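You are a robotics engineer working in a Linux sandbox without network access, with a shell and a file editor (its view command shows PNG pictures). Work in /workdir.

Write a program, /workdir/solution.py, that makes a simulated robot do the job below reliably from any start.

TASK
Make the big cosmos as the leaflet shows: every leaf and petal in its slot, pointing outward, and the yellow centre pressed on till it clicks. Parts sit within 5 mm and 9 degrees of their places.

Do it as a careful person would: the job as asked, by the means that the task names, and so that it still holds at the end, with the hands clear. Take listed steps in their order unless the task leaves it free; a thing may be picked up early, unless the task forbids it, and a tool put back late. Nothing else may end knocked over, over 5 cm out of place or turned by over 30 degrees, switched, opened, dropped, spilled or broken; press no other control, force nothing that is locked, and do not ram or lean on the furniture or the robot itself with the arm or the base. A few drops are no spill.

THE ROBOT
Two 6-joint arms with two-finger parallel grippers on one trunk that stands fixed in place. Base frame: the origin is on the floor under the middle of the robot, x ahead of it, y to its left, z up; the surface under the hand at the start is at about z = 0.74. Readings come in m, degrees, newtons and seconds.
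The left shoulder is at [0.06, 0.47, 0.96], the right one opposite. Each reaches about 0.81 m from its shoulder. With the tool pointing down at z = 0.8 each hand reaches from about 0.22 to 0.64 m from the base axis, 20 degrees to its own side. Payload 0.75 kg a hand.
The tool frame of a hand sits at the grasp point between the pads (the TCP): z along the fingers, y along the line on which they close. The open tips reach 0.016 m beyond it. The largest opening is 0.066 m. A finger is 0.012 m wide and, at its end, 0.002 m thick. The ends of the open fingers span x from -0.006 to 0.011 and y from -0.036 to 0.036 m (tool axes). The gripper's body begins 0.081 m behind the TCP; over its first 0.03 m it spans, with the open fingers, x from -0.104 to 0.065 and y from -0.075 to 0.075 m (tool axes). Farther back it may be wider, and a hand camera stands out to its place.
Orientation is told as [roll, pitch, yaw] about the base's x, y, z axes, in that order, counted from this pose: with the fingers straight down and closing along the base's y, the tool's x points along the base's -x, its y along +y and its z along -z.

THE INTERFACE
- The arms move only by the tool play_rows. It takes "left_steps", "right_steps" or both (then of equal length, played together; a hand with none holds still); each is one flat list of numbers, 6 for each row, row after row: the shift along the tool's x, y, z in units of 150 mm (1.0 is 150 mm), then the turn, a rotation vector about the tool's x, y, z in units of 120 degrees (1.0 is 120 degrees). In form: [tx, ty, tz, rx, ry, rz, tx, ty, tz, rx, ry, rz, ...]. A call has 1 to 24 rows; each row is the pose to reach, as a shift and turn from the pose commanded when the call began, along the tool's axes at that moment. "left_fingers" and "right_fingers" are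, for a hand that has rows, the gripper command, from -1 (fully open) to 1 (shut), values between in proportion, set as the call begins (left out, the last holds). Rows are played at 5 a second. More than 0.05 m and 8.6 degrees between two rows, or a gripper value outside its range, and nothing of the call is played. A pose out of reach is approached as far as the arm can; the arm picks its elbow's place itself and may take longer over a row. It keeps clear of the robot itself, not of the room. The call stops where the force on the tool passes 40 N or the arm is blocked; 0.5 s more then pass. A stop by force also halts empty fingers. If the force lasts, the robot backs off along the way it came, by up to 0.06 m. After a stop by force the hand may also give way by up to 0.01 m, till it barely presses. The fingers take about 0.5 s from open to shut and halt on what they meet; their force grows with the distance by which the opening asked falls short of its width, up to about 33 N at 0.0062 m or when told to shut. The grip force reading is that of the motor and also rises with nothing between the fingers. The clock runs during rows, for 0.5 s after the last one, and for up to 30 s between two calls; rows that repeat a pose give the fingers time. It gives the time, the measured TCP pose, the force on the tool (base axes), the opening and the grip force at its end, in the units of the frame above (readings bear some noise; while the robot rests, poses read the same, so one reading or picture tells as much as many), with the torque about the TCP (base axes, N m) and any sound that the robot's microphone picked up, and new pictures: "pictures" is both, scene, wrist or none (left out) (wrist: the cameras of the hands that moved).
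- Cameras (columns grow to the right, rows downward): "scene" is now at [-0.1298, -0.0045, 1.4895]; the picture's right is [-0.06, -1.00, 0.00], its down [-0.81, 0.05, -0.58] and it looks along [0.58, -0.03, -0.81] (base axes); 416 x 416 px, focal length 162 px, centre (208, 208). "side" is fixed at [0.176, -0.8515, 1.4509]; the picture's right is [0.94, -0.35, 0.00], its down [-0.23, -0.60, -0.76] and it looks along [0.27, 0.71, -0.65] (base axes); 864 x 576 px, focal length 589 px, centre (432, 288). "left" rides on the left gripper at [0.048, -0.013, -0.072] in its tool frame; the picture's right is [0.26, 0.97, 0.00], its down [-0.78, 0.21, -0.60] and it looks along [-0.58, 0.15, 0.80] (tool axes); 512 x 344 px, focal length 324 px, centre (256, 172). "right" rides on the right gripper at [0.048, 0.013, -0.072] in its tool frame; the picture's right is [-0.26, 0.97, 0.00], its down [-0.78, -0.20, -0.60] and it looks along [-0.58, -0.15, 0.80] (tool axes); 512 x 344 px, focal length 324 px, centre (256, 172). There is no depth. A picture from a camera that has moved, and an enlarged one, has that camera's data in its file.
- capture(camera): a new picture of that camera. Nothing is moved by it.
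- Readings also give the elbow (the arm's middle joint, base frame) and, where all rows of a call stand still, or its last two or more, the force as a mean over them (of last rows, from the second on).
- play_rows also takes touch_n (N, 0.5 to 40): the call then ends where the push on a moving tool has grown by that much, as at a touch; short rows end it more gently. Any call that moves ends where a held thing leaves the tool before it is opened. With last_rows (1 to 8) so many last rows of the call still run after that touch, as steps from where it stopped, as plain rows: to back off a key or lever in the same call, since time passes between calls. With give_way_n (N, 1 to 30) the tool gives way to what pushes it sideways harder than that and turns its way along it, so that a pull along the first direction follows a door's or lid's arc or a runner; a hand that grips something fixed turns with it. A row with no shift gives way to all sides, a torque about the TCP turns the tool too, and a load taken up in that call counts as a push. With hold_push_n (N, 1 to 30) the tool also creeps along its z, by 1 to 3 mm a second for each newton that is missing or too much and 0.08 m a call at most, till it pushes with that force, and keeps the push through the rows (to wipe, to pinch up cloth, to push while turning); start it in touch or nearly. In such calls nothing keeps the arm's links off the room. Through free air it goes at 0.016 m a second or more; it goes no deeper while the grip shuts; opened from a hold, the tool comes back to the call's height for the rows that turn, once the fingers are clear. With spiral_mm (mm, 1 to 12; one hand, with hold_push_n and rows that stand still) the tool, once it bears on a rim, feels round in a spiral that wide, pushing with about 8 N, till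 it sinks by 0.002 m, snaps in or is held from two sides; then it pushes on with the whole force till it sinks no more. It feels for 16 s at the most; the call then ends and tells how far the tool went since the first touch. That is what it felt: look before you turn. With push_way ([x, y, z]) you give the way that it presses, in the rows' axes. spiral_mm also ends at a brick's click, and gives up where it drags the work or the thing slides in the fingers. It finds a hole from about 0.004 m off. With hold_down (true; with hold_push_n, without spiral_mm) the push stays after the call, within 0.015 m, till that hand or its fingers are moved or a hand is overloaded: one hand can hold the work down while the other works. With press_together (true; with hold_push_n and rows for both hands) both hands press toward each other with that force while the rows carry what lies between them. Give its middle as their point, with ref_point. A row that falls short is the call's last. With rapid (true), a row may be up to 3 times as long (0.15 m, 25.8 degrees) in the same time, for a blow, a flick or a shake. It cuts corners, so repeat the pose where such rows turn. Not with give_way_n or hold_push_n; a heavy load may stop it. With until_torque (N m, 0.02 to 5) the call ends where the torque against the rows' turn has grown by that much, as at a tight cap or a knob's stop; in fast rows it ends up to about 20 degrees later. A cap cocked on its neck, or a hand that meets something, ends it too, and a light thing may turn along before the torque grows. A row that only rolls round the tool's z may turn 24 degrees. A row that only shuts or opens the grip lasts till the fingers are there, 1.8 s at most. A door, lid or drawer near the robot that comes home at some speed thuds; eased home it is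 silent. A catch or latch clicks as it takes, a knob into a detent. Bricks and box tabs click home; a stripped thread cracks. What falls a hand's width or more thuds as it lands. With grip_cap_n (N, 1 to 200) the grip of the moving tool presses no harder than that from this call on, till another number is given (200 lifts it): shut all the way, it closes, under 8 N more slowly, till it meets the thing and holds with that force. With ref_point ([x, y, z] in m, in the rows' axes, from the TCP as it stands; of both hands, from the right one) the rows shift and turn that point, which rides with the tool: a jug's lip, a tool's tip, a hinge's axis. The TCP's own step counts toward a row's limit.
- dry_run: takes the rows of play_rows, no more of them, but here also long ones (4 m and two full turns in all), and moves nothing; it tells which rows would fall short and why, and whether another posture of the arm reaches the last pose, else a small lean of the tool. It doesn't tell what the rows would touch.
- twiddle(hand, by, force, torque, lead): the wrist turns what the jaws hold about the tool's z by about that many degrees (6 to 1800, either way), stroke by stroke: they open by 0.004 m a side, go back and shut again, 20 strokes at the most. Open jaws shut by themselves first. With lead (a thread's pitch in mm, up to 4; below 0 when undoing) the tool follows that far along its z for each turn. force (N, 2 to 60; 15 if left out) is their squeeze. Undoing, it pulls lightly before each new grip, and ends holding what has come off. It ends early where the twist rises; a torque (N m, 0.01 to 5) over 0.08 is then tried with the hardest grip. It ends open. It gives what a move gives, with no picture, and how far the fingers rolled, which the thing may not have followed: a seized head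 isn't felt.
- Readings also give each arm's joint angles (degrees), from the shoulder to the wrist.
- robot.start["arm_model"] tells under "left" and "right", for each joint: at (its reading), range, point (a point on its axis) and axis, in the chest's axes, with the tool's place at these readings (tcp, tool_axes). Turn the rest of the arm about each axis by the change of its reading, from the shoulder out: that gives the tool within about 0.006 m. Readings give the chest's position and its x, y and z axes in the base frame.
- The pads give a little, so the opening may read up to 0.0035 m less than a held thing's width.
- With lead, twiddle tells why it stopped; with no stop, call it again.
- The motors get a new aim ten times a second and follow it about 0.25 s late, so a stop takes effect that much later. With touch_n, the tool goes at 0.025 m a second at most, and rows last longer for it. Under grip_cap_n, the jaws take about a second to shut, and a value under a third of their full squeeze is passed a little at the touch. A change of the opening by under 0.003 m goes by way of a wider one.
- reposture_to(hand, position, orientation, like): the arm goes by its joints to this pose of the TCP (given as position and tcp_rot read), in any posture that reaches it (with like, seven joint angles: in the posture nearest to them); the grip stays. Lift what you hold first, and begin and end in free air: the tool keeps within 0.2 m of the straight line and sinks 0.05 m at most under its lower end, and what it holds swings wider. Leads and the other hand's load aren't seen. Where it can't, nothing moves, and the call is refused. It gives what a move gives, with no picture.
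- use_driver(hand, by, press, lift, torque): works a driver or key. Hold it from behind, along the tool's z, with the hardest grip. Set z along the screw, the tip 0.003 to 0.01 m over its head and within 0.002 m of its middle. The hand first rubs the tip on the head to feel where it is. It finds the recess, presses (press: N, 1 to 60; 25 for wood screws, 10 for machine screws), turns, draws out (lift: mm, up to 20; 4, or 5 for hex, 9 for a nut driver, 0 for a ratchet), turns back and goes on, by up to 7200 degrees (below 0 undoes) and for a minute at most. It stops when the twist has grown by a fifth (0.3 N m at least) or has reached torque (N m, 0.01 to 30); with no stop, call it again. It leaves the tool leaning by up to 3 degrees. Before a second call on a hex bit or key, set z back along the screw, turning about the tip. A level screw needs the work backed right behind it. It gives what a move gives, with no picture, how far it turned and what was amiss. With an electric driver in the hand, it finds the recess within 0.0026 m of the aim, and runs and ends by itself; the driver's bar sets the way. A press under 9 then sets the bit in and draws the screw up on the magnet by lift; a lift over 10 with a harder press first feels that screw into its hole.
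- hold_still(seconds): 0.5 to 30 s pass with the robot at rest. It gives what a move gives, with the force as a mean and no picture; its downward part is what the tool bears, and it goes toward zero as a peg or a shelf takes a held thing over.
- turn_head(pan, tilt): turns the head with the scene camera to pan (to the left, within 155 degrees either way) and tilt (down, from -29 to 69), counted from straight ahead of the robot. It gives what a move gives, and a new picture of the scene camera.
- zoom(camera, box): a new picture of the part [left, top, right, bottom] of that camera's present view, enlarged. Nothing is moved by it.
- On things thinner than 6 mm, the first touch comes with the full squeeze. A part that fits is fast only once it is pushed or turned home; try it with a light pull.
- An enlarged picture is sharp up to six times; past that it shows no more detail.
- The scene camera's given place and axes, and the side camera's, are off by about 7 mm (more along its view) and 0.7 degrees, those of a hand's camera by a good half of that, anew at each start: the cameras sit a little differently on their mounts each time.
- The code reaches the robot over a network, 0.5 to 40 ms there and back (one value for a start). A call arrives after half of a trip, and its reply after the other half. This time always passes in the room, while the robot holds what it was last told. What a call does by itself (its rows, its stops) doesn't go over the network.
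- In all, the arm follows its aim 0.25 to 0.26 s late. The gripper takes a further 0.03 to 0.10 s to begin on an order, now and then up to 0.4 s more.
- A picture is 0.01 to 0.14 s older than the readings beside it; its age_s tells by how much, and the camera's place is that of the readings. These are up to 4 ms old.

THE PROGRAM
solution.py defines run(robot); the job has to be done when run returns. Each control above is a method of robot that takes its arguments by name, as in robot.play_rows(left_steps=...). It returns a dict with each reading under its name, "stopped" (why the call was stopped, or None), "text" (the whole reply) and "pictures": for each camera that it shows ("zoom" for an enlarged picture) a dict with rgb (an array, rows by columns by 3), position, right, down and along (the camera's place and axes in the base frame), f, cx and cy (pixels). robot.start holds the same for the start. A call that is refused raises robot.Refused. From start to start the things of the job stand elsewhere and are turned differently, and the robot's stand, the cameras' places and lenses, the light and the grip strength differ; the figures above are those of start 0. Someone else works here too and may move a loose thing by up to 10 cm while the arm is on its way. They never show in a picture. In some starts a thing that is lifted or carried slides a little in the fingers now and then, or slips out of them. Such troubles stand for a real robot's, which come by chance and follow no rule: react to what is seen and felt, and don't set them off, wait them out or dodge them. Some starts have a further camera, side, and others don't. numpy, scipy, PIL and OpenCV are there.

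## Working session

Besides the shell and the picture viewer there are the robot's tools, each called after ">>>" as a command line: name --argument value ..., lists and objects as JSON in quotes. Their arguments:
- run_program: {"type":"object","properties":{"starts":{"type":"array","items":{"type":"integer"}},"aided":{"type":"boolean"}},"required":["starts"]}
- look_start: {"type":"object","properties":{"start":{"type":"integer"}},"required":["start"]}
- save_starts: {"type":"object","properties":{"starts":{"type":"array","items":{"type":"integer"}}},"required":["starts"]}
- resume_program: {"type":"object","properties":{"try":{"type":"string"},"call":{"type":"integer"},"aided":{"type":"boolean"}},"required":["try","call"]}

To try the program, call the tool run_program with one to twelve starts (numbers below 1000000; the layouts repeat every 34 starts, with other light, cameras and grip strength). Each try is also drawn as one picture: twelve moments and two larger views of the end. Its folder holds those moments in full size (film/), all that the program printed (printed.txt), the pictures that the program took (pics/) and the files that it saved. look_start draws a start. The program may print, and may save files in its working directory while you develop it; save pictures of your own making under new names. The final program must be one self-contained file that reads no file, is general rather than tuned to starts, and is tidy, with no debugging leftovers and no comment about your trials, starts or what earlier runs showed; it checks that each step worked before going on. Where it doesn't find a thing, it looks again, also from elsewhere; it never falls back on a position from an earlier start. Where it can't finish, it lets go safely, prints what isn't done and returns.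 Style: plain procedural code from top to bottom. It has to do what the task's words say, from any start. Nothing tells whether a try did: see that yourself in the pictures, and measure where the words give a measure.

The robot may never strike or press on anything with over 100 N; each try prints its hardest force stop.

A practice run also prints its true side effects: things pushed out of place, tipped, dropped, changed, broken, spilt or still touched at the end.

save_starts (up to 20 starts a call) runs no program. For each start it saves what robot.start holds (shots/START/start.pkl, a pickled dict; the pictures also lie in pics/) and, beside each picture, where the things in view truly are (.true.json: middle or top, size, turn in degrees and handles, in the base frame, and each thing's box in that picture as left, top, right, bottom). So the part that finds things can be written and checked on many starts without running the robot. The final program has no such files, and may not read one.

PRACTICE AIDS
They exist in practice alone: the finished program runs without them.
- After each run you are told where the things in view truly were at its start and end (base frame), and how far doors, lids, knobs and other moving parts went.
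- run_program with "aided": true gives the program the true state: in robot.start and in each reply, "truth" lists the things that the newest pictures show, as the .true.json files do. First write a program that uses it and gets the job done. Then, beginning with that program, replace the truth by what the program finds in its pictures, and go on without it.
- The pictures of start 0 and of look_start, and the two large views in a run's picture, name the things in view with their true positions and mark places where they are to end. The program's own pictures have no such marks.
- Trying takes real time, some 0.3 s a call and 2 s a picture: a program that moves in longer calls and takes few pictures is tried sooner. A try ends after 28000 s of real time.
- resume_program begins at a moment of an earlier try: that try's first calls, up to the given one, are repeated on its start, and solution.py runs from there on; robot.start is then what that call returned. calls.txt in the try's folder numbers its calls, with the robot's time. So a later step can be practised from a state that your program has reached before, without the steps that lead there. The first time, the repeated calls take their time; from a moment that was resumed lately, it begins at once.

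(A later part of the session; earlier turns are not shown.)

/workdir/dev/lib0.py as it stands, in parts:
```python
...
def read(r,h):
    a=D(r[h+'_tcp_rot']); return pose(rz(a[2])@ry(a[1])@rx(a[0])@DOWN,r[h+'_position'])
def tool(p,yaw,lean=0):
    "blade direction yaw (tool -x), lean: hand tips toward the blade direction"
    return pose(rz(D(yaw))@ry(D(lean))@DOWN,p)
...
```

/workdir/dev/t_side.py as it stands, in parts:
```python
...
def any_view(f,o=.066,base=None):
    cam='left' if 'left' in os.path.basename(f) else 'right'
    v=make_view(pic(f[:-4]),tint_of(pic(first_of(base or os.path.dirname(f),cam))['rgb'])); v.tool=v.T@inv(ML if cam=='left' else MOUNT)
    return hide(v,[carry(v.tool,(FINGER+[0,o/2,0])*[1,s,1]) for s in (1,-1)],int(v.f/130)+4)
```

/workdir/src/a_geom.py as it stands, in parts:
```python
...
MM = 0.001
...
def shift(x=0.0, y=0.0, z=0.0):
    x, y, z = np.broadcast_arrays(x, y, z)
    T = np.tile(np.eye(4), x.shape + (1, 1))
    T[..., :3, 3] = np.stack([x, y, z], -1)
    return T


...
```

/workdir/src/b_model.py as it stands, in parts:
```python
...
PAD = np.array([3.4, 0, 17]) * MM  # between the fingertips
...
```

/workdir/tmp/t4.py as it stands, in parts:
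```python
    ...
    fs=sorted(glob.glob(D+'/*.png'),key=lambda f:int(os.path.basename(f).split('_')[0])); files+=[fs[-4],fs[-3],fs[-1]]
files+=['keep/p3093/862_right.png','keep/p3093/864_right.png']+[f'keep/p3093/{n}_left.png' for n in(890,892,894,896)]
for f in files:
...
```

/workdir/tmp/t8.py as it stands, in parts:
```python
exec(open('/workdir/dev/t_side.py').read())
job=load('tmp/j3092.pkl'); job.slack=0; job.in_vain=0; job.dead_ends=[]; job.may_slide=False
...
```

>>> run_program --starts '[3092,3093,4080,4083,4086,4088,4091,4094,4098,4102,4106,4109]'

```text
start 3092: the program ran to its end; ended at 1245 s after 977 calls; force stops 0; side effects: none; picture: runs/049_start3092/film.png
truly, at the start (base frame, m): flower stand middle [0.54, 0.132, 0.816], turned -99.0 degrees; large petal middle [0.399, 0.6, 0.743], turned -30.0 degrees; large petal middle [0.361, 0.488, 0.752], turned 18.0 degrees; large petal middle [0.398, 0.212, 0.742], turned -79.0 degrees; large petal middle [0.403, 0.328, 0.767], turned -1.0 degrees; large petal middle [0.571, 0.567, 0.767], turned -2.0 degrees; large petal middle [0.568, 0.497, 0.767], turned -2.0 degrees; large petal middle [0.565, 0.427, 0.767], turned -2.0 degrees; large petal middle [0.647, 0.298, 0.742], turned 59.0 degrees; small petal middle [0.528, -0.019, 0.742], turned 123.0 degrees; small petal middle [0.371, 0.11, 0.742], turned 88.0 degrees; small petal middle [0.484, -0.328, 0.742], turned -46.0 degrees; small petal middle [0.407, -0.33, 0.742], turned 19.0 degrees; small petal middle [0.344, -0.137, 0.752], turned -70.0 degrees; crepe leaf middle [0.488, -0.143, 0.75], turned -13.0 degrees; crepe leaf middle [0.586, -0.216, 0.742], turned -140.0 degrees
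truly, at the end (base frame, m): flower stand middle [0.521, 0.2, 0.816], turned 167.0 degrees; large petal middle [0.446, 0.154, 0.872], turned -148.0 degrees; large petal middle [0.474, 0.275, 0.872], turned 122.0 degrees; large petal middle [0.435, 0.22, 0.872], turned 167.0 degrees; large petal middle [0.596, 0.246, 0.872], turned 32.0 degrees; large petal middle [0.607, 0.18, 0.872], turned -13.0 degrees; large petal middle [0.5, 0.114, 0.872], turned -103.0 degrees; large petal middle [0.567, 0.125, 0.872], turned -58.0 degrees; large petal middle [0.541, 0.286, 0.872], turned 77.0 degrees; small petal middle [0.47, 0.196, 0.877], turned -175.0 degrees; small petal middle [0.559, 0.233, 0.877], turned 41.0 degrees; small petal middle [0.501, 0.247, 0.877], turned 113.0 degrees; small petal middle [0.509, 0.151, 0.877], turned -103.0 degrees; small petal middle [0.564, 0.174, 0.877], turned -31.0 degrees; crepe leaf middle [0.624, 0.212, 0.781], turned 7.0 degrees; crepe leaf middle [0.434, 0.257, 0.781], turned 147.0 degrees
something is in the left hand's way
something is in the left hand's way

start 3093: the program ran to its end; ended at 1166 s after 879 calls; force stops 0; side effects: none; picture: runs/049_start3093/film.png
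truly, at the start (base frame, m): flower stand middle [0.489, 0.108, 0.816], turned -39.0 degrees; large petal middle [0.354, 0.49, 0.767], turned 0.0 degrees; large petal middle [0.354, 0.42, 0.767], turned 0.0 degrees; large petal middle [0.354, 0.35, 0.767], turned 0.0 degrees; large petal middle [0.297, 0.238, 0.745], turned 119.0 degrees; large petal middle [0.484, 0.49, 0.767], turned 0.0 degrees; large petal middle [0.609, 0.326, 0.742], turned -81.0 degrees; large petal middle [0.484, 0.35, 0.767], turned 0.0 degrees; large petal middle [0.484, 0.28, 0.767], turned 0.0 degrees; small petal middle [0.287, 0.067, 0.742], turned -180.0 degrees; small petal middle [0.288, -0.163, 0.745], turned 57.0 degrees; small petal middle [0.504, -0.081, 0.742], turned -57.0 degrees; small petal middle [0.537, -0.38, 0.742], turned -29.0 degrees; small petal middle [0.371, -0.353, 0.742], turned 164.0 degrees; crepe leaf middle [0.427, -0.222, 0.751], turned 13.0 degrees; crepe leaf middle [0.594, -0.201, 0.742], turned 34.0 degrees
truly, at the end (base frame, m): flower stand middle [0.487, 0.15, 0.816], turned -54.0 degrees; large petal middle [0.4, 0.164, 0.872], turned 171.0 degrees; large petal middle [0.415, 0.098, 0.872], turned -144.0 degrees; large petal middle [0.435, 0.221, 0.872], turned 126.0 degrees; large petal middle [0.501, 0.237, 0.872], turned 81.0 degrees; large petal middle [0.574, 0.135, 0.872], turned -9.0 degrees; large petal middle [0.473, 0.062, 0.872], turned -99.0 degrees; large petal middle [0.559, 0.201, 0.872], turned 36.0 degrees; large petal middle [0.539, 0.078, 0.872], turned -54.0 degrees; small petal middle [0.436, 0.15, 0.877], turned 180.0 degrees; small petal middle [0.472, 0.198, 0.877], turned 108.0 degrees; small petal middle [0.471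, 0.101, 0.877], turned -108.0 degrees; small petal middle [0.528, 0.179, 0.877], turned 36.0 degrees; small petal middle [0.528, 0.119, 0.877], turned -36.0 degrees; crepe leaf middle [0.401, 0.208, 0.781], turned 146.0 degrees; crepe leaf middle [0.515, 0.049, 0.781], turned -74.0 degrees
the stand is not where it was seen
something is in the left hand's way

start 4080: the program ran to its end; ended at 1047 s after 803 calls; force stops 0; side effects: none; picture: runs/049_start4080/film.png
truly, at the start (base frame, m): flower stand middle [0.524, 0.013, 0.816], turned -68.0 degrees; large petal middle [0.315, 0.1, 0.742], turned 3.0 degrees; large petal middle [0.337, 0.349, 0.749], turned -4.0 degrees; large petal middle [0.355, 0.258, 0.767], turned -4.0 degrees; large petal middle [0.35, 0.188, 0.767], turned -4.0 degrees; large petal middle [0.544, 0.373, 0.767], turned -11.0 degrees; large petal middle [0.531, 0.305, 0.767], turned -11.0 degrees; large petal middle [0.519, 0.236, 0.767], turned -11.0 degrees; large petal middle [0.506, 0.167, 0.767], turned -11.0 degrees; small petal middle [0.364, -0.033, 0.742], turned -122.0 degrees; small petal middle [0.606, -0.144, 0.742], turned -1.0 degrees; small petal middle [0.317, -0.189, 0.752], turned -5.0 degrees; small petal middle [0.34, -0.291, 0.772], turned 0.0 degrees; small petal middle [0.445, -0.173, 0.742], turned 81.0 degrees; crepe leaf middle [0.453, -0.274, 0.77], turned -1.0 degrees; crepe leaf middle [0.375, -0.478, 0.742], turned -61.0 degrees
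truly, at the end (base frame, m): flower stand middle [0.356, -0.023, 0.816], turned 171.0 degrees; large petal middle [0.304, 0.049, 0.872], turned 126.0 degrees; large petal middle [0.407, -0.095, 0.872], turned -54.0 degrees; large petal middle [0.342, -0.11, 0.872], turned -99.0 degrees; large petal middle [0.284, -0.074, 0.872], turned -144.0 degrees; large petal middle [0.443, -0.037, 0.872], turned -9.0 degrees; large petal middle [0.37, 0.065, 0.872], turned 81.0 degrees; large petal middle [0.269, -0.009, 0.872], turned 171.0 degrees; large petal middle [0.428, 0.029, 0.872], turned 36.0 degrees; small petal middle [0.392, 0.013, 0.877], turned 45.0 degrees; small petal middle [0.401, -0.046, 0.877], turned -27.0 degrees; small petal middle [0.306, -0.031, 0.877], turned -171.0 degrees; small petal middle [0.333, 0.023, 0.877], turned 117.0 degrees; small petal middle [0.348, -0.073, 0.877], turned -99.0 degrees; crepe leaf middle [0.458, -0.004, 0.781], turned 11.0 degrees; crepe leaf middle [0.265, 0.029, 0.781], turned 151.0 degrees
the head's view was too far off to plan by

start 4083: the program ran to its end; ended at 1152 s after 933 calls; force stops 0; side effects: none; picture: runs/049_start4083/film.png
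truly, at the start (base frame, m): flower stand middle [0.484, 0.022, 0.816], turned -89.0 degrees; large petal middle [0.336, 0.47, 0.742], turned 37.0 degrees; large petal middle [0.343, 0.31, 0.767], turned 3.0 degrees; large petal middle [0.347, 0.24, 0.767], turned 3.0 degrees; large petal middle [0.339, -0.019, 0.742], turned -113.0 degrees; large petal middle [0.597, 0.363, 0.742], turned 3.0 degrees; large petal middle [0.484, 0.32, 0.767], turned 0.0 degrees; large petal middle [0.484, 0.25, 0.767], turned 0.0 degrees; large petal middle [0.485, 0.157, 0.752], turned 172.0 degrees; small petal middle [0.298, -0.137, 0.752], turned -73.0 degrees; small petal middle [0.45, -0.11, 0.742], turned 13.0 degrees; small petal middle [0.619, -0.112, 0.742], turned -15.0 degrees; small petal middle [0.591, -0.208, 0.742], turned -55.0 degrees; small petal middle [0.554, -0.283, 0.742], turned 121.0 degrees; crepe leaf middle [0.451, -0.241, 0.77], turned -11.0 degrees; crepe leaf middle [0.563, -0.44, 0.742], turned -78.0 degrees
truly, at the end (base frame, m): flower stand middle [0.429, 0.033, 0.816], turned -6.0 degrees; large petal middle [0.439, 0.121, 0.872], turned 84.0 degrees; large petal middle [0.485, -0.035, 0.872], turned -51.0 degrees; large petal middle [0.36, -0.022, 0.872], turned -141.0 degrees; large petal middle [0.517, 0.024, 0.872], turned -6.0 degrees; large petal middle [0.341, 0.043, 0.872], turned 174.0 degrees; large petal middle [0.498, 0.089, 0.872], turned 39.0 degrees; large petal middle [0.373, 0.102, 0.872], turned 129.0 degrees; large petal middle [0.419, -0.055, 0.872], turned -96.0 degrees; small petal middle [0.434, 0.084, 0.877], turned 84.0 degrees; small petal middle [0.454, -0.011, 0.877], turned -60.0 degrees; small petal middle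 [0.383, 0.054, 0.877], turned 156.0 degrees; small petal middle [0.478, 0.044, 0.877], turned 12.0 degrees; small petal middle [0.395, -0.004, 0.877], turned -132.0 degrees; crepe leaf middle [0.522, -0.013, 0.781], turned -26.0 degrees; crepe leaf middle [0.328, 0.008, 0.781], turned -166.0 degrees

start 4086: the program ran to its end; ended at 1116 s after 896 calls; force stops 0; side effects: none; picture: runs/049_start4086/film.png
truly, at the start (base frame, m): flower stand middle [0.501, 0.092, 0.816], turned 144.0 degrees; large petal middle [0.335, 0.459, 0.752], turned -153.0 degrees; large petal middle [0.315, 0.141, 0.742], turned 154.0 degrees; large petal middle [0.344, 0.359, 0.767], turned 4.0 degrees; large petal middle [0.348, 0.289, 0.767], turned 4.0 degrees; large petal middle [0.551, 0.528, 0.752], turned -140.0 degrees; large petal middle [0.549, 0.399, 0.767], turned 8.0 degrees; large petal middle [0.559, 0.33, 0.767], turned 8.0 degrees; large petal middle [0.569, 0.26, 0.767], turned 8.0 degrees; small petal middle [0.326, -0.061, 0.772], turned 9.0 degrees; small petal middle [0.303, 0.04, 0.742], turned 168.0 degrees; small petal middle [0.347, -0.144, 0.752], turned 172.0 degrees; small petal middle [0.409, -0.353, 0.742], turned 99.0 degrees; small petal middle [0.559, -0.193, 0.742], turned -129.0 degrees; crepe leaf middle [0.677, -0.123, 0.742], turned -83.0 degrees; crepe leaf middle [0.312, -0.402, 0.742], turned -132.0 degrees
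truly, at the end (base frame, m): flower stand middle [0.399, 0.108, 0.816], turned 118.0 degrees; large petal middle [0.321, 0.067, 0.872], turned -152.0 degrees; large petal middle [0.484, 0.081, 0.872], turned -17.0 degrees; large petal middle [0.358, 0.186, 0.872], turned 118.0 degrees; large petal middle [0.44, 0.029, 0.872], turned -62.0 degrees; large petal middle [0.373, 0.023, 0.872], turned -107.0 degrees; large petal middle [0.478, 0.149, 0.872], turned 28.0 degrees; large petal middle [0.426, 0.192, 0.872], turned 73.0 degrees; large petal middle [0.315, 0.134, 0.872], turned 163.0 degrees; small petal middle [0.449, 0.099, 0.878], turned -8.0 degrees; small petal middle [0.363, 0.143, 0.877], turned 136.0 degrees; small petal middle [0.422, 0.153, 0.877], turned 64.0 degrees; small petal middle [0.354, 0.084, 0.877], turned -152.0 degrees; small petal middle [0.408, 0.058, 0.877], turned -80.0 degrees; crepe leaf middle [0.385, 0.211, 0.781], turned 98.0 degrees; crepe leaf middle [0.476, 0.038, 0.781], turned -42.0 degrees

start 4088: the program ran to its end; ended at 1546 s after 1118 calls; force stops 0; side effects: none; picture: runs/049_start4088/film.png
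truly, at the start (base frame, m): flower stand middle [0.552, -0.008, 0.816], turned -176.0 degrees; large petal middle [0.389, 0.368, 0.767], turned 5.0 degrees; large petal middle [0.395, 0.298, 0.767], turned 5.0 degrees; large petal middle [0.402, 0.228, 0.767], turned 5.0 degrees; large petal middle [0.364, 0.107, 0.752], turned 113.0 degrees; large petal middle [0.555, 0.356, 0.767], turned 5.0 degrees; large petal middle [0.561, 0.286, 0.767], turned 5.0 degrees; large petal middle [0.568, 0.217, 0.767], turned 5.0 degrees; large petal middle [0.574, 0.147, 0.767], turned 5.0 degrees; small petal middle [0.412, -0.266, 0.752], turned 106.0 degrees; small petal middle [0.316, -0.378, 0.742], turned -77.0 degrees; small petal middle [0.413, -0.053, 0.742], turned -61.0 degrees; small petal middle [0.392, -0.35, 0.772], turned 0.0 degrees; small petal middle [0.41, -0.513, 0.742], turned 170.0 degrees; crepe leaf middle [0.679, -0.286, 0.742], turned 64.0 degrees; crepe leaf middle [0.561, -0.14, 0.742], turned 159.0 degrees
truly, at the end (base frame, m): flower stand middle [0.549, 0.23, 0.816], turned 38.0 degrees; large petal middle [0.604, 0.16, 0.872], turned -52.0 degrees; large petal middle [0.495, 0.299, 0.872], turned 128.0 degrees; large petal middle [0.462, 0.24, 0.872], turned 173.0 degrees; large petal middle [0.48, 0.175, 0.872], turned -142.0 degrees; large petal middle [0.56, 0.318, 0.872], turned 83.0 degrees; large petal middle [0.637, 0.22, 0.872], turned -7.0 degrees; large petal middle [0.539, 0.142, 0.872], turned -97.0 degrees; large petal middle [0.619, 0.285, 0.872], turned 38.0 degrees; small petal middle [0.552, 0.179, 0.877], turned -88.0 degrees; small petal middle [0.518, 0.27, 0.877], turned 128.0 degrees; small petal middle [0.578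, 0.272, 0.877], turned 56.0 degrees; small petal middle [0.502, 0.212, 0.877], turned -160.0 degrees; small petal middle [0.598, 0.216, 0.877], turned -16.0 degrees; crepe leaf middle [0.648, 0.262, 0.781], turned 18.0 degrees; crepe leaf middle [0.495, 0.141, 0.781], turned -122.0 degrees
the large part is jammed in its rack
the large part is jammed in its rack
the large part is jammed in its rack

start 4091: the program ran to its end; ended at 1890 s after 1316 calls; force stops 0; side effects: none; picture: runs/049_start4091/film.png
truly, at the start (base frame, m): flower stand middle [0.558, -0.142, 0.816], turned -99.0 degrees; large petal middle [0.389, 0.212, 0.767], turned 3.0 degrees; large petal middle [0.392, 0.142, 0.767], turned 3.0 degrees; large petal middle [0.396, 0.072, 0.767], turned 3.0 degrees; large petal middle [0.35, -0.217, 0.742], turned 166.0 degrees; large petal middle [0.636, 0.138, 0.742], turned -87.0 degrees; large petal middle [0.595, 0.263, 0.742], turned 100.0 degrees; large petal middle [0.527, 0.128, 0.767], turned 1.0 degrees; large petal middle [0.528, 0.058, 0.767], turned 1.0 degrees; small petal middle [0.317, -0.32, 0.742], turned -109.0 degrees; small petal middle [0.37, -0.088, 0.742], turned 119.0 degrees; small petal middle [0.463, -0.285, 0.742], turned 65.0 degrees; small petal middle [0.697, -0.283, 0.742], turned 41.0 degrees; small petal middle [0.489, -0.629, 0.742], turned 168.0 degrees; crepe leaf middle [0.543, -0.45, 0.77], turned 15.0 degrees; crepe leaf middle [0.589, -0.27, 0.742], turned -5.0 degrees
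truly, at the end (base frame, m): flower stand middle [0.54, -0.31, 0.816], turned 79.0 degrees; large petal middle [0.589, -0.383, 0.872], turned -56.0 degrees; large petal middle [0.467, -0.359, 0.872], turned -146.0 degrees; large petal middle [0.491, -0.236, 0.872], turned 124.0 degrees; large petal middle [0.614, -0.261, 0.872], turned 34.0 degrees; large petal middle [0.558, -0.223, 0.872], turned 79.0 degrees; large petal middle [0.453, -0.293, 0.872], turned 169.0 degrees; large petal middle [0.523, -0.397, 0.872], turned -102.0 degrees; large petal middle [0.627, -0.327, 0.872], turned -11.0 degrees; small petal middle [0.535, -0.259, 0.877], turned 97.0 degrees; small petal middle [0.516, -0.354, 0.877], turned -119.0 degrees; small petal middle [0.49, -0.3, 0.877], turned 169.0 degrees; small petal middle [0.586, -0.289, 0.877], turned 25.0 degrees; small petal middle [0.574, -0.347, 0.877], turned -47.0 degrees; crepe leaf middle [0.594, -0.221, 0.781], turned 59.0 degrees; crepe leaf middle [0.556, -0.413, 0.781], turned -81.0 degrees

start 4094: the program ran to its end; ended at 1029 s after 823 calls; force stops 0; side effects: none; picture: runs/049_start4094/film.png
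truly, at the start (base frame, m): flower stand middle [0.506, -0.035, 0.816], turned -6.0 degrees; large petal middle [0.294, 0.381, 0.743], turned 76.0 degrees; large petal middle [0.355, 0.272, 0.767], turned -1.0 degrees; large petal middle [0.354, 0.202, 0.767], turned -1.0 degrees; large petal middle [0.353, 0.132, 0.767], turned -1.0 degrees; large petal middle [0.562, 0.343, 0.767], turned -15.0 degrees; large petal middle [0.544, 0.275, 0.767], turned -15.0 degrees; large petal middle [0.311, 0.027, 0.742], turned -93.0 degrees; large petal middle [0.508, 0.14, 0.767], turned -15.0 degrees; small petal middle [0.457, -0.165, 0.742], turned 130.0 degrees; small petal middle [0.35, -0.246, 0.772], turned 3.0 degrees; small petal middle [0.353, -0.296, 0.772], turned 3.0 degrees; small petal middle [0.568, -0.46, 0.742], turned -168.0 degrees; small petal middle [0.69, -0.25, 0.742], turned 19.0 degrees; crepe leaf middle [0.348, -0.097, 0.742], turned -84.0 degrees; crepe leaf middle [0.333, -0.49, 0.742], turned 147.0 degrees
truly, at the end (base frame, m): flower stand middle [0.422, -0.075, 0.816], turned -106.0 degrees; large petal middle [0.379, 0.002, 0.872], turned 119.0 degrees; large petal middle [0.337, -0.051, 0.872], turned 164.0 degrees; large petal middle [0.446, 0.01, 0.872], turned 74.0 degrees; large petal middle [0.507, -0.099, 0.872], turned -16.0 degrees; large petal middle [0.499, -0.032, 0.872], turned 29.0 degrees; large petal middle [0.466, -0.152, 0.872], turned -61.0 degrees; large petal middle [0.345, -0.118, 0.872], turned -151.0 degrees; large petal middle [0.398, -0.16, 0.872], turned -106.0 degrees; small petal middle [0.391, -0.035, 0.877], turned 128.0 degrees; small petal middle [0.45, -0.033, 0.877], turned 56.0 degrees; small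 petal middle [0.375, -0.092, 0.877], turned -160.0 degrees; small petal middle [0.471, -0.088, 0.877], turned -16.0 degrees; small petal middle [0.424, -0.126, 0.877], turned -88.0 degrees; crepe leaf middle [0.414, 0.029, 0.781], turned 94.0 degrees; crepe leaf middle [0.362, -0.16, 0.781], turned -126.0 degrees

start 4098: the program ran to its end; ended at 1202 s after 912 calls; force stops 0; side effects: none; picture: runs/049_start4098/film.png
truly, at the start (base frame, m): flower stand middle [0.572, 0.191, 0.816], turned -4.0 degrees; large petal middle [0.363, 0.516, 0.752], turned 47.0 degrees; large petal middle [0.386, 0.203, 0.742], turned 166.0 degrees; large petal middle [0.408, 0.097, 0.742], turned -165.0 degrees; large petal middle [0.346, 0.32, 0.75], turned -57.0 degrees; large petal middle [0.615, 0.593, 0.742], turned -132.0 degrees; large petal middle [0.512, 0.488, 0.767], turned -6.0 degrees; large petal middle [0.505, 0.419, 0.767], turned -6.0 degrees; large petal middle [0.498, 0.349, 0.767], turned -6.0 degrees; small petal middle [0.38, -0.003, 0.772], turned 5.0 degrees; small petal middle [0.462, -0.013, 0.742], turned 105.0 degrees; small petal middle [0.388, -0.103, 0.772], turned 5.0 degrees; small petal middle [0.516, -0.33, 0.742], turned -107.0 degrees; small petal middle [0.439, -0.35, 0.742], turned -70.0 degrees; crepe leaf middle [0.589, -0.16, 0.742], turned -154.0 degrees; crepe leaf middle [0.546, 0.035, 0.742], turned -133.0 degrees
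truly, at the end (base frame, m): flower stand middle [0.609, 0.355, 0.816], turned -35.0 degrees; large petal middle [0.558, 0.283, 0.872], turned -125.0 degrees; large petal middle [0.624, 0.268, 0.872], turned -80.0 degrees; large petal middle [0.681, 0.304, 0.872], turned -35.0 degrees; large petal middle [0.522, 0.34, 0.872], turned -170.0 degrees; large petal middle [0.594, 0.442, 0.872], turned 100.0 degrees; large petal middle [0.66, 0.427, 0.872], turned 55.0 degrees; large petal middle [0.696, 0.37, 0.872], turned 10.0 degrees; large petal middle [0.536, 0.405, 0.872], turned 145.0 degrees; small petal middle [0.657, 0.34, 0.877], turned -17.0 degrees; small petal middle [0.638, 0.396, 0.877], turned 55.0 degrees; small petal middle [0.579, 0.396, 0.877], turned 127.0 degrees; small petal middle [0.61, 0.304, 0.877], turned -89.0 degrees; small petal middle [0.561, 0.339, 0.877], turned -161.0 degrees; crepe leaf middle [0.669, 0.27, 0.781], turned -55.0 degrees; crepe leaf middle [0.508, 0.382, 0.781], turned 165.0 degrees

start 4102: the program ran to its end; ended at 1291 s after 967 calls; force stops 0; side effects: none; picture: runs/049_start4102/film.png
truly, at the start (base frame, m): flower stand middle [0.518, 0.018, 0.816], turned 86.0 degrees; large petal middle [0.302, 0.393, 0.745], turned 54.0 degrees; large petal middle [0.351, 0.29, 0.767], turned 2.0 degrees; large petal middle [0.353, 0.22, 0.767], turned 2.0 degrees; large petal middle [0.355, 0.15, 0.767], turned 2.0 degrees; large petal middle [0.597, 0.177, 0.742], turned -96.0 degrees; large petal middle [0.484, 0.32, 0.767], turned 0.0 degrees; large petal middle [0.484, 0.25, 0.767], turned 0.0 degrees; large petal middle [0.484, 0.18, 0.767], turned 0.0 degrees; small petal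 middle [0.477, -0.107, 0.742], turned 173.0 degrees; small petal middle [0.409, -0.124, 0.742], turned 54.0 degrees; small petal middle [0.325, -0.062, 0.742], turned -123.0 degrees; small petal middle [0.336, -0.312, 0.772], turned 1.0 degrees; small petal middle [0.658, -0.373, 0.742], turned 22.0 degrees; crepe leaf middle [0.603, -0.226, 0.742], turned 77.0 degrees; crepe leaf middle [0.415, -0.315, 0.744], turned -84.0 degrees
truly, at the end (base frame, m): flower stand middle [0.359, -0.011, 0.816], turned 120.0 degrees; large petal middle [0.436, 0.033, 0.872], turned 30.0 degrees; large petal middle [0.336, -0.096, 0.872], turned -105.0 degrees; large petal middle [0.383, 0.074, 0.872], turned 75.0 degrees; large petal middle [0.403, -0.088, 0.872], turned -60.0 degrees; large petal middle [0.445, -0.035, 0.872], turned -15.0 degrees; large petal middle [0.283, -0.055, 0.872], turned -150.0 degrees; large petal middle [0.274, 0.012, 0.872], turned 165.0 degrees; large petal middle [0.315, 0.066, 0.872], turned 120.0 degrees; small petal middle [0.41, -0.017, 0.877], turned -6.0 degrees; small petal middle [0.322, 0.023, 0.877], turned 138.0 degrees; small petal middle [0.37, -0.061, 0.877], turned -78.0 degrees; small petal middle [0.381, 0.035, 0.877], turned 66.0 degrees; small petal middle [0.315, -0.036, 0.877], turned -150.0 degrees; crepe leaf middle [0.439, -0.079, 0.781], turned -40.0 degrees; crepe leaf middle [0.342, 0.091, 0.781], turned 100.0 degrees
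the right arm was stopped: stopped in row 8 (right hand): the held thing left the tool; the commanded pose is now the measured one

start 4106: the program ran to its end; ended at 1267 s after 984 calls; force stops 0; side effects: none; picture: runs/049_start4106/film.png
truly, at the start (base frame, m): flower stand middle [0.463, 0.05, 0.816], turned -90.0 degrees; large petal middle [0.32, 0.492, 0.744], turned -175.0 degrees; large petal middle [0.354, 0.37, 0.767], turned 0.0 degrees; large petal middle [0.291, 0.261, 0.752], turned -42.0 degrees; large petal middle [0.325, 0.101, 0.742], turned -87.0 degrees; large petal middle [0.574, 0.459, 0.742], turned -2.0 degrees; large petal middle [0.484, 0.37, 0.767], turned 0.0 degrees; large petal middle [0.419, 0.271, 0.752], turned 15.0 degrees; large petal middle [0.581, 0.235, 0.742], turned 178.0 degrees; small petal middle [0.457, -0.083, 0.742], turned 28.0 degrees; small petal middle [0.368, -0.382, 0.742], turned -19.0 degrees; small petal middle [0.593, -0.331, 0.742], turned -69.0 degrees; small petal middle [0.556, -0.202, 0.742], turned -31.0 degrees; small petal middle [0.474, -0.351, 0.742], turned 146.0 degrees; crepe leaf middle [0.605, -0.099, 0.742], turned 36.0 degrees; crepe leaf middle [0.42, -0.208, 0.749], turned 10.0 degrees
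truly, at the end (base frame, m): flower stand middle [0.432, -0.022, 0.816], turned 53.0 degrees; large petal middle [0.42, 0.065, 0.872], turned 98.0 degrees; large petal middle [0.378, -0.092, 0.872], turned -127.0 degrees; large petal middle [0.444, -0.11, 0.872], turned -82.0 degrees; large petal middle [0.52, -0.01, 0.872], turned 8.0 degrees; large petal middle [0.362, 0.031, 0.872], turned 143.0 degrees; large petal middle [0.502, -0.076, 0.872], turned -37.0 degrees; large petal middle [0.344, -0.034, 0.872], turned -172.0 degrees; large petal middle [0.486, 0.048, 0.872], turned 53.0 degrees; small petal middle [0.446, -0.071, 0.877], turned -73.0 degrees; small petal middle [0.448, 0.026, 0.877], turned 71.0 degrees; small petal middle [0.392, 0.009, 0.877], turned 143.0 degrees; small petal middle [0.483, -0.023, 0.877], turned -1.0 degrees; small petal middle [0.39, -0.051, 0.877], turned -145.0 degrees; crepe leaf middle [0.52, 0.034, 0.781], turned 33.0 degrees; crepe leaf middle [0.401, -0.122, 0.781], turned -107.0 degrees
something is in the right hand's way
something is in the left hand's way
something is in the left hand's way
the centre part was lost from sight

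start 4109: the program ran to its end; ended at 1264 s after 956 calls; force stops 1, the hardest at 43 N; side effects: none; picture: runs/049_start4109/film.png
truly, at the start (base frame, m): flower stand middle [0.508, -0.071, 0.816], turned -92.0 degrees; large petal middle [0.39, 0.307, 0.767], turned -3.0 degrees; large petal middle [0.387, 0.237, 0.767], turned -3.0 degrees; large petal middle [0.383, 0.167, 0.767], turned -3.0 degrees; large petal middle [0.31, 0.043, 0.727], turned -32.0 degrees; large petal middle [0.514, 0.396, 0.742], turned -104.0 degrees; large petal middle [0.647, 0.274, 0.742], turned -9.0 degrees; large petal middle [0.532, 0.169, 0.767], turned 5.0 degrees; large petal middle [0.552, 0.066, 0.745], turned -164.0 degrees; small petal middle [0.338, -0.157, 0.742], turned -151.0 degrees; small petal middle [0.394, -0.352, 0.752], turned -158.0 degrees; small petal middle [0.485, -0.203, 0.742], turned 89.0 degrees; small petal middle [0.686, -0.175, 0.742], turned 106.0 degrees; small petal middle [0.39, -0.445, 0.746], turned 161.0 degrees; crepe leaf middle [0.598, -0.311, 0.742], turned 84.0 degrees; crepe leaf middle [0.561, -0.43, 0.742], turned -71.0 degrees
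truly, at the end (base frame, m): flower stand middle [0.468, -0.054, 0.816], turned 33.0 degrees; large petal middle [0.486, 0.032, 0.872], turned 78.0 degrees; large petal middle [0.382, -0.036, 0.872], turned 168.0 degrees; large petal middle [0.555, -0.072, 0.872], turned -12.0 degrees; large petal middle [0.542, -0.006, 0.872], turned 33.0 degrees; large petal middle [0.45, -0.141, 0.872], turned -102.0 degrees; large petal middle [0.394, -0.103, 0.872], turned -147.0 degrees; large petal middle [0.517, -0.128, 0.872], turned -57.0 degrees; large petal middle [0.42, 0.019, 0.872], turned 123.0 degrees; small petal middle [0.419, -0.067, 0.877], turned -165.0 degrees; small petal middle [0.44, -0.012, 0.877], turned 123.0 degrees; small petal middle [0.5, -0.015, 0.877], turned 51.0 degrees; small petal middle [0.516, -0.072, 0.877], turned -21.0 degrees; small petal middle [0.466, -0.105, 0.877], turned -93.0 degrees; crepe leaf middle [0.406, -0.138, 0.781], turned -127.0 degrees; crepe leaf middle [0.57, -0.03, 0.781], turned 13.0 degrees
the large part is not where it was seen
the centre part is not where it was seen
the centre part was lost from sight
```

```bash
cd /workdir; cp solution.py final_049.py; rm -rf keep/src_049; cp -r src keep/src_049; cat tools/ends2.py; python tools/ends2.py 049
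```

```text
import sys,glob,cv2,numpy as np,json,os
ims=[]
for d in sorted(glob.glob(f'/workdir/runs/{sys.argv[1]}*'),key=lambda d:int(d.split('start')[-1])):
    fs=sorted(glob.glob(d+'/pics/*_zoom.png'),key=lambda f:int(os.path.basename(f).split('_')[0]))[-4:]
    im=np.hstack([cv2.imread(f) for f in fs]); f=im.astype('f4')+6
    y=((f[...,2]/f[...,1]>1.1)&(f[...,1]/f[...,0]>2.7)).astype('f4'); p=((f[...,2]/f[...,1]>1.25)&(f[...,0]/f[...,1]>.9)).astype('f4')
    sc=cv2.blur(y,(21,21))*cv2.blur(p,(161,161)); c=np.unravel_index(sc.argmax(),sc.shape); r=140
    im=cv2.copyMakeBorder(im,r,r,r,r,0)[c[0]+10:c[0]+2*r+10,c[1]:c[1]+2*r].copy(); im=cv2.resize(im,(330,330))
    cv2.putText(im,d.split('start')[-1],(3,18),0,.6,(0,0,255),2); ims.append(im)
while len(ims)%4: ims.append(0*ims[0])
cv2.imwrite('/workdir/tmp/a.png',np.vstack([np.hstack(ims[k:k+4]) for k in range(0,len(ims),4)]))
```

View /workdir/tmp/a.png

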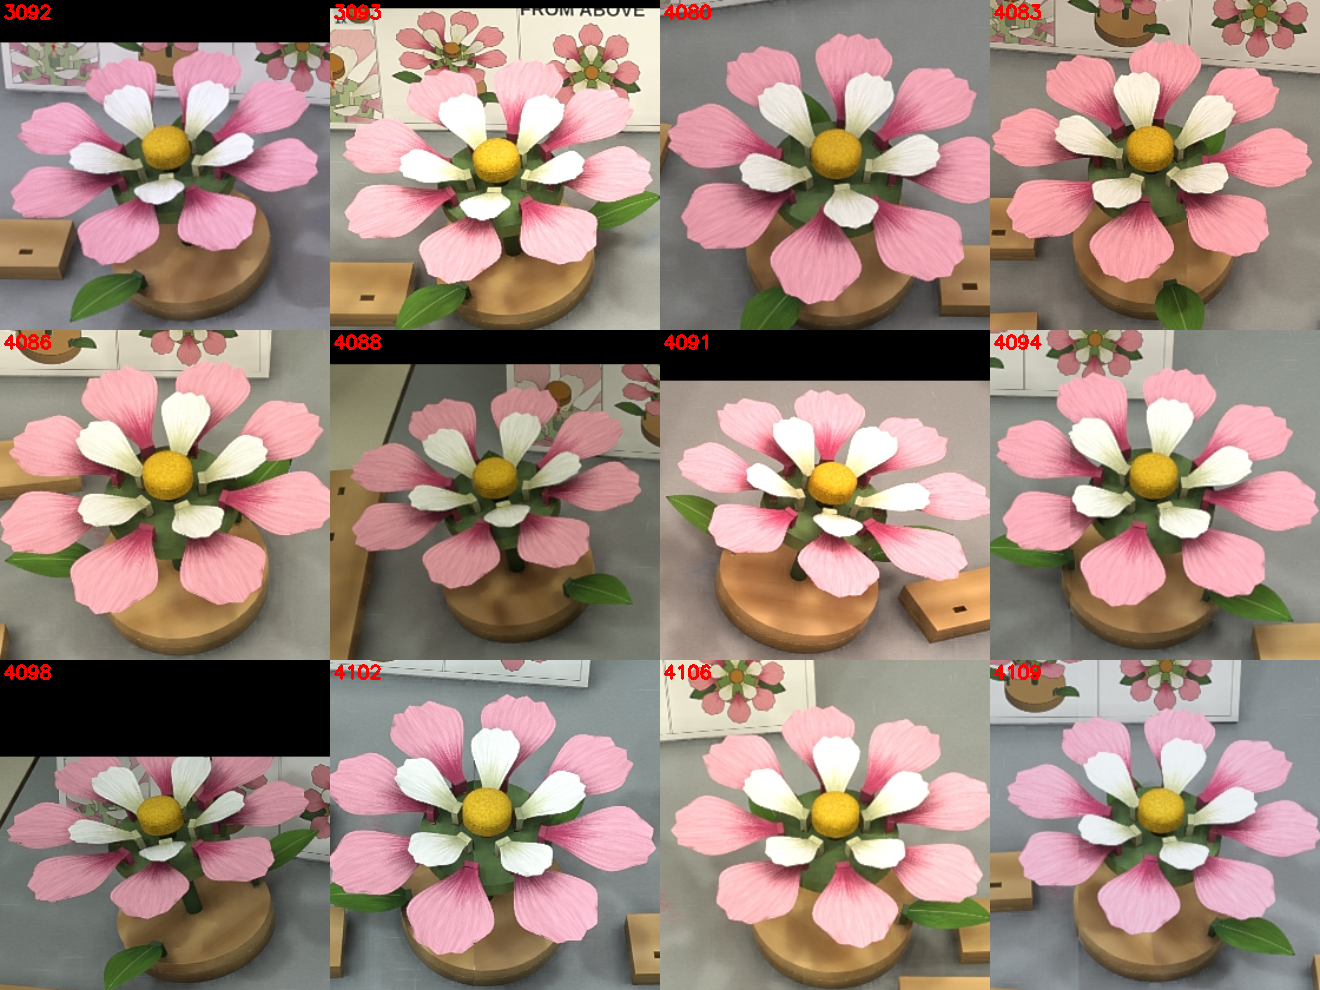

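```bash
cd /workdir; cat > tmp/t9.py <<'E'
exec(open('/workdir/dev/t_side.py').read())
ims=[]
for s,n in((4106,15),(4109,20)):
    D=f'runs/049_start{s}/pics'
    fs=sorted([f for f in glob.glob(D+'/*.png') if f.endswith(('left.png','right.png'))],key=lambda f:int(os.path.basename(f).split('_')[0]))[-n-2:-2]
    for f in fs:
        v=any_view(f); print(s,os.path.basename(f)[:-4],((v.tool@shift(*PAD))[:3,3]/MM).round(),round(np.degrees(np.arccos(-v.tool[2,2]))),end=' | ')
        im=cv2.resize(cv2.imread(f),(307,206),interpolation=cv2.INTER_AREA); cv2.putText(im,f'{s} '+os.path.basename(f)[:-4],(3,16),0,.5,(0,0,255),2); ims.append(im)
cv2.imwrite('tmp/a.png',np.vstack([np.hstack(ims[k:k+5]) for k in range(0,len(ims),5)]))
E
python tmp/t9.py
```

```text
4106 959_right [ 452. -296.  866.] 8 | 4106 961_right [ 455. -305.  795.] 5 | 4106 963_right [ 459. -307.  775.] 5 | 4106 969_right [ 459. -306.  802.] 5 | 4106 972_right [414. -19. 940.] 29 | 4106 976_right [455. -21. 892.] 30 | 4106 982_right [454. -21. 868.] 32 | 4106 987_right [428. -22. 895.] 32 | 4106 995_right [ 360. -300.  850.] 10 | 4106 997_right [ 398. -313.  775.] 11 | 4106 1010_right [ 347. -370.  852.] 8 | 4106 1012_right [ 380. -366.  774.] 11 | 4106 1014_right [ 383. -368.  759.] 10 | 4106 1020_right [ 380. -372.  785.] 10 | 4106 1023_right [472. -27. 939.] 14 | 4109 905_right [ 669. -199.  833.] 25 | 4109 908_right [ 684. -201.  786.] 22 | 4109 910_right [ 687. -193.  768.] 24 | 4109 919_right [ 695. -192.  799.] 27 | 4109 922_right [ 343. -498.  795.] 3 | 4109 931_right [ 353. -547.  846.] 24 | 4109 933_right [ 339. -507.  791.] 11 | 4109 935_right [ 340. -501.  770.] 11 | 4109 941_right [ 343. -499.  798.] 11 | 4109 943_right [455. -43. 927.] 32 | 4109 947_right [488. -57. 891.] 36 | 4109 955_right [489.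 -55. 869.] 36 | 4109 961_right [468. -46. 901.] 36 | 4109 969_right [ 504. -456.  838.] 8 | 4109 971_right [ 502. -478.  773.] 13 | 4109 979_right [ 589. -489.  833.] 9 | 4109 981_right [ 600. -506.  775.] 13 | 4109 983_right [ 609. -509.  760.] 14 | 4109 989_right [ 608. -509.  784.] 13 | 4109 991_right [435. -27. 942.] 13 | 
```

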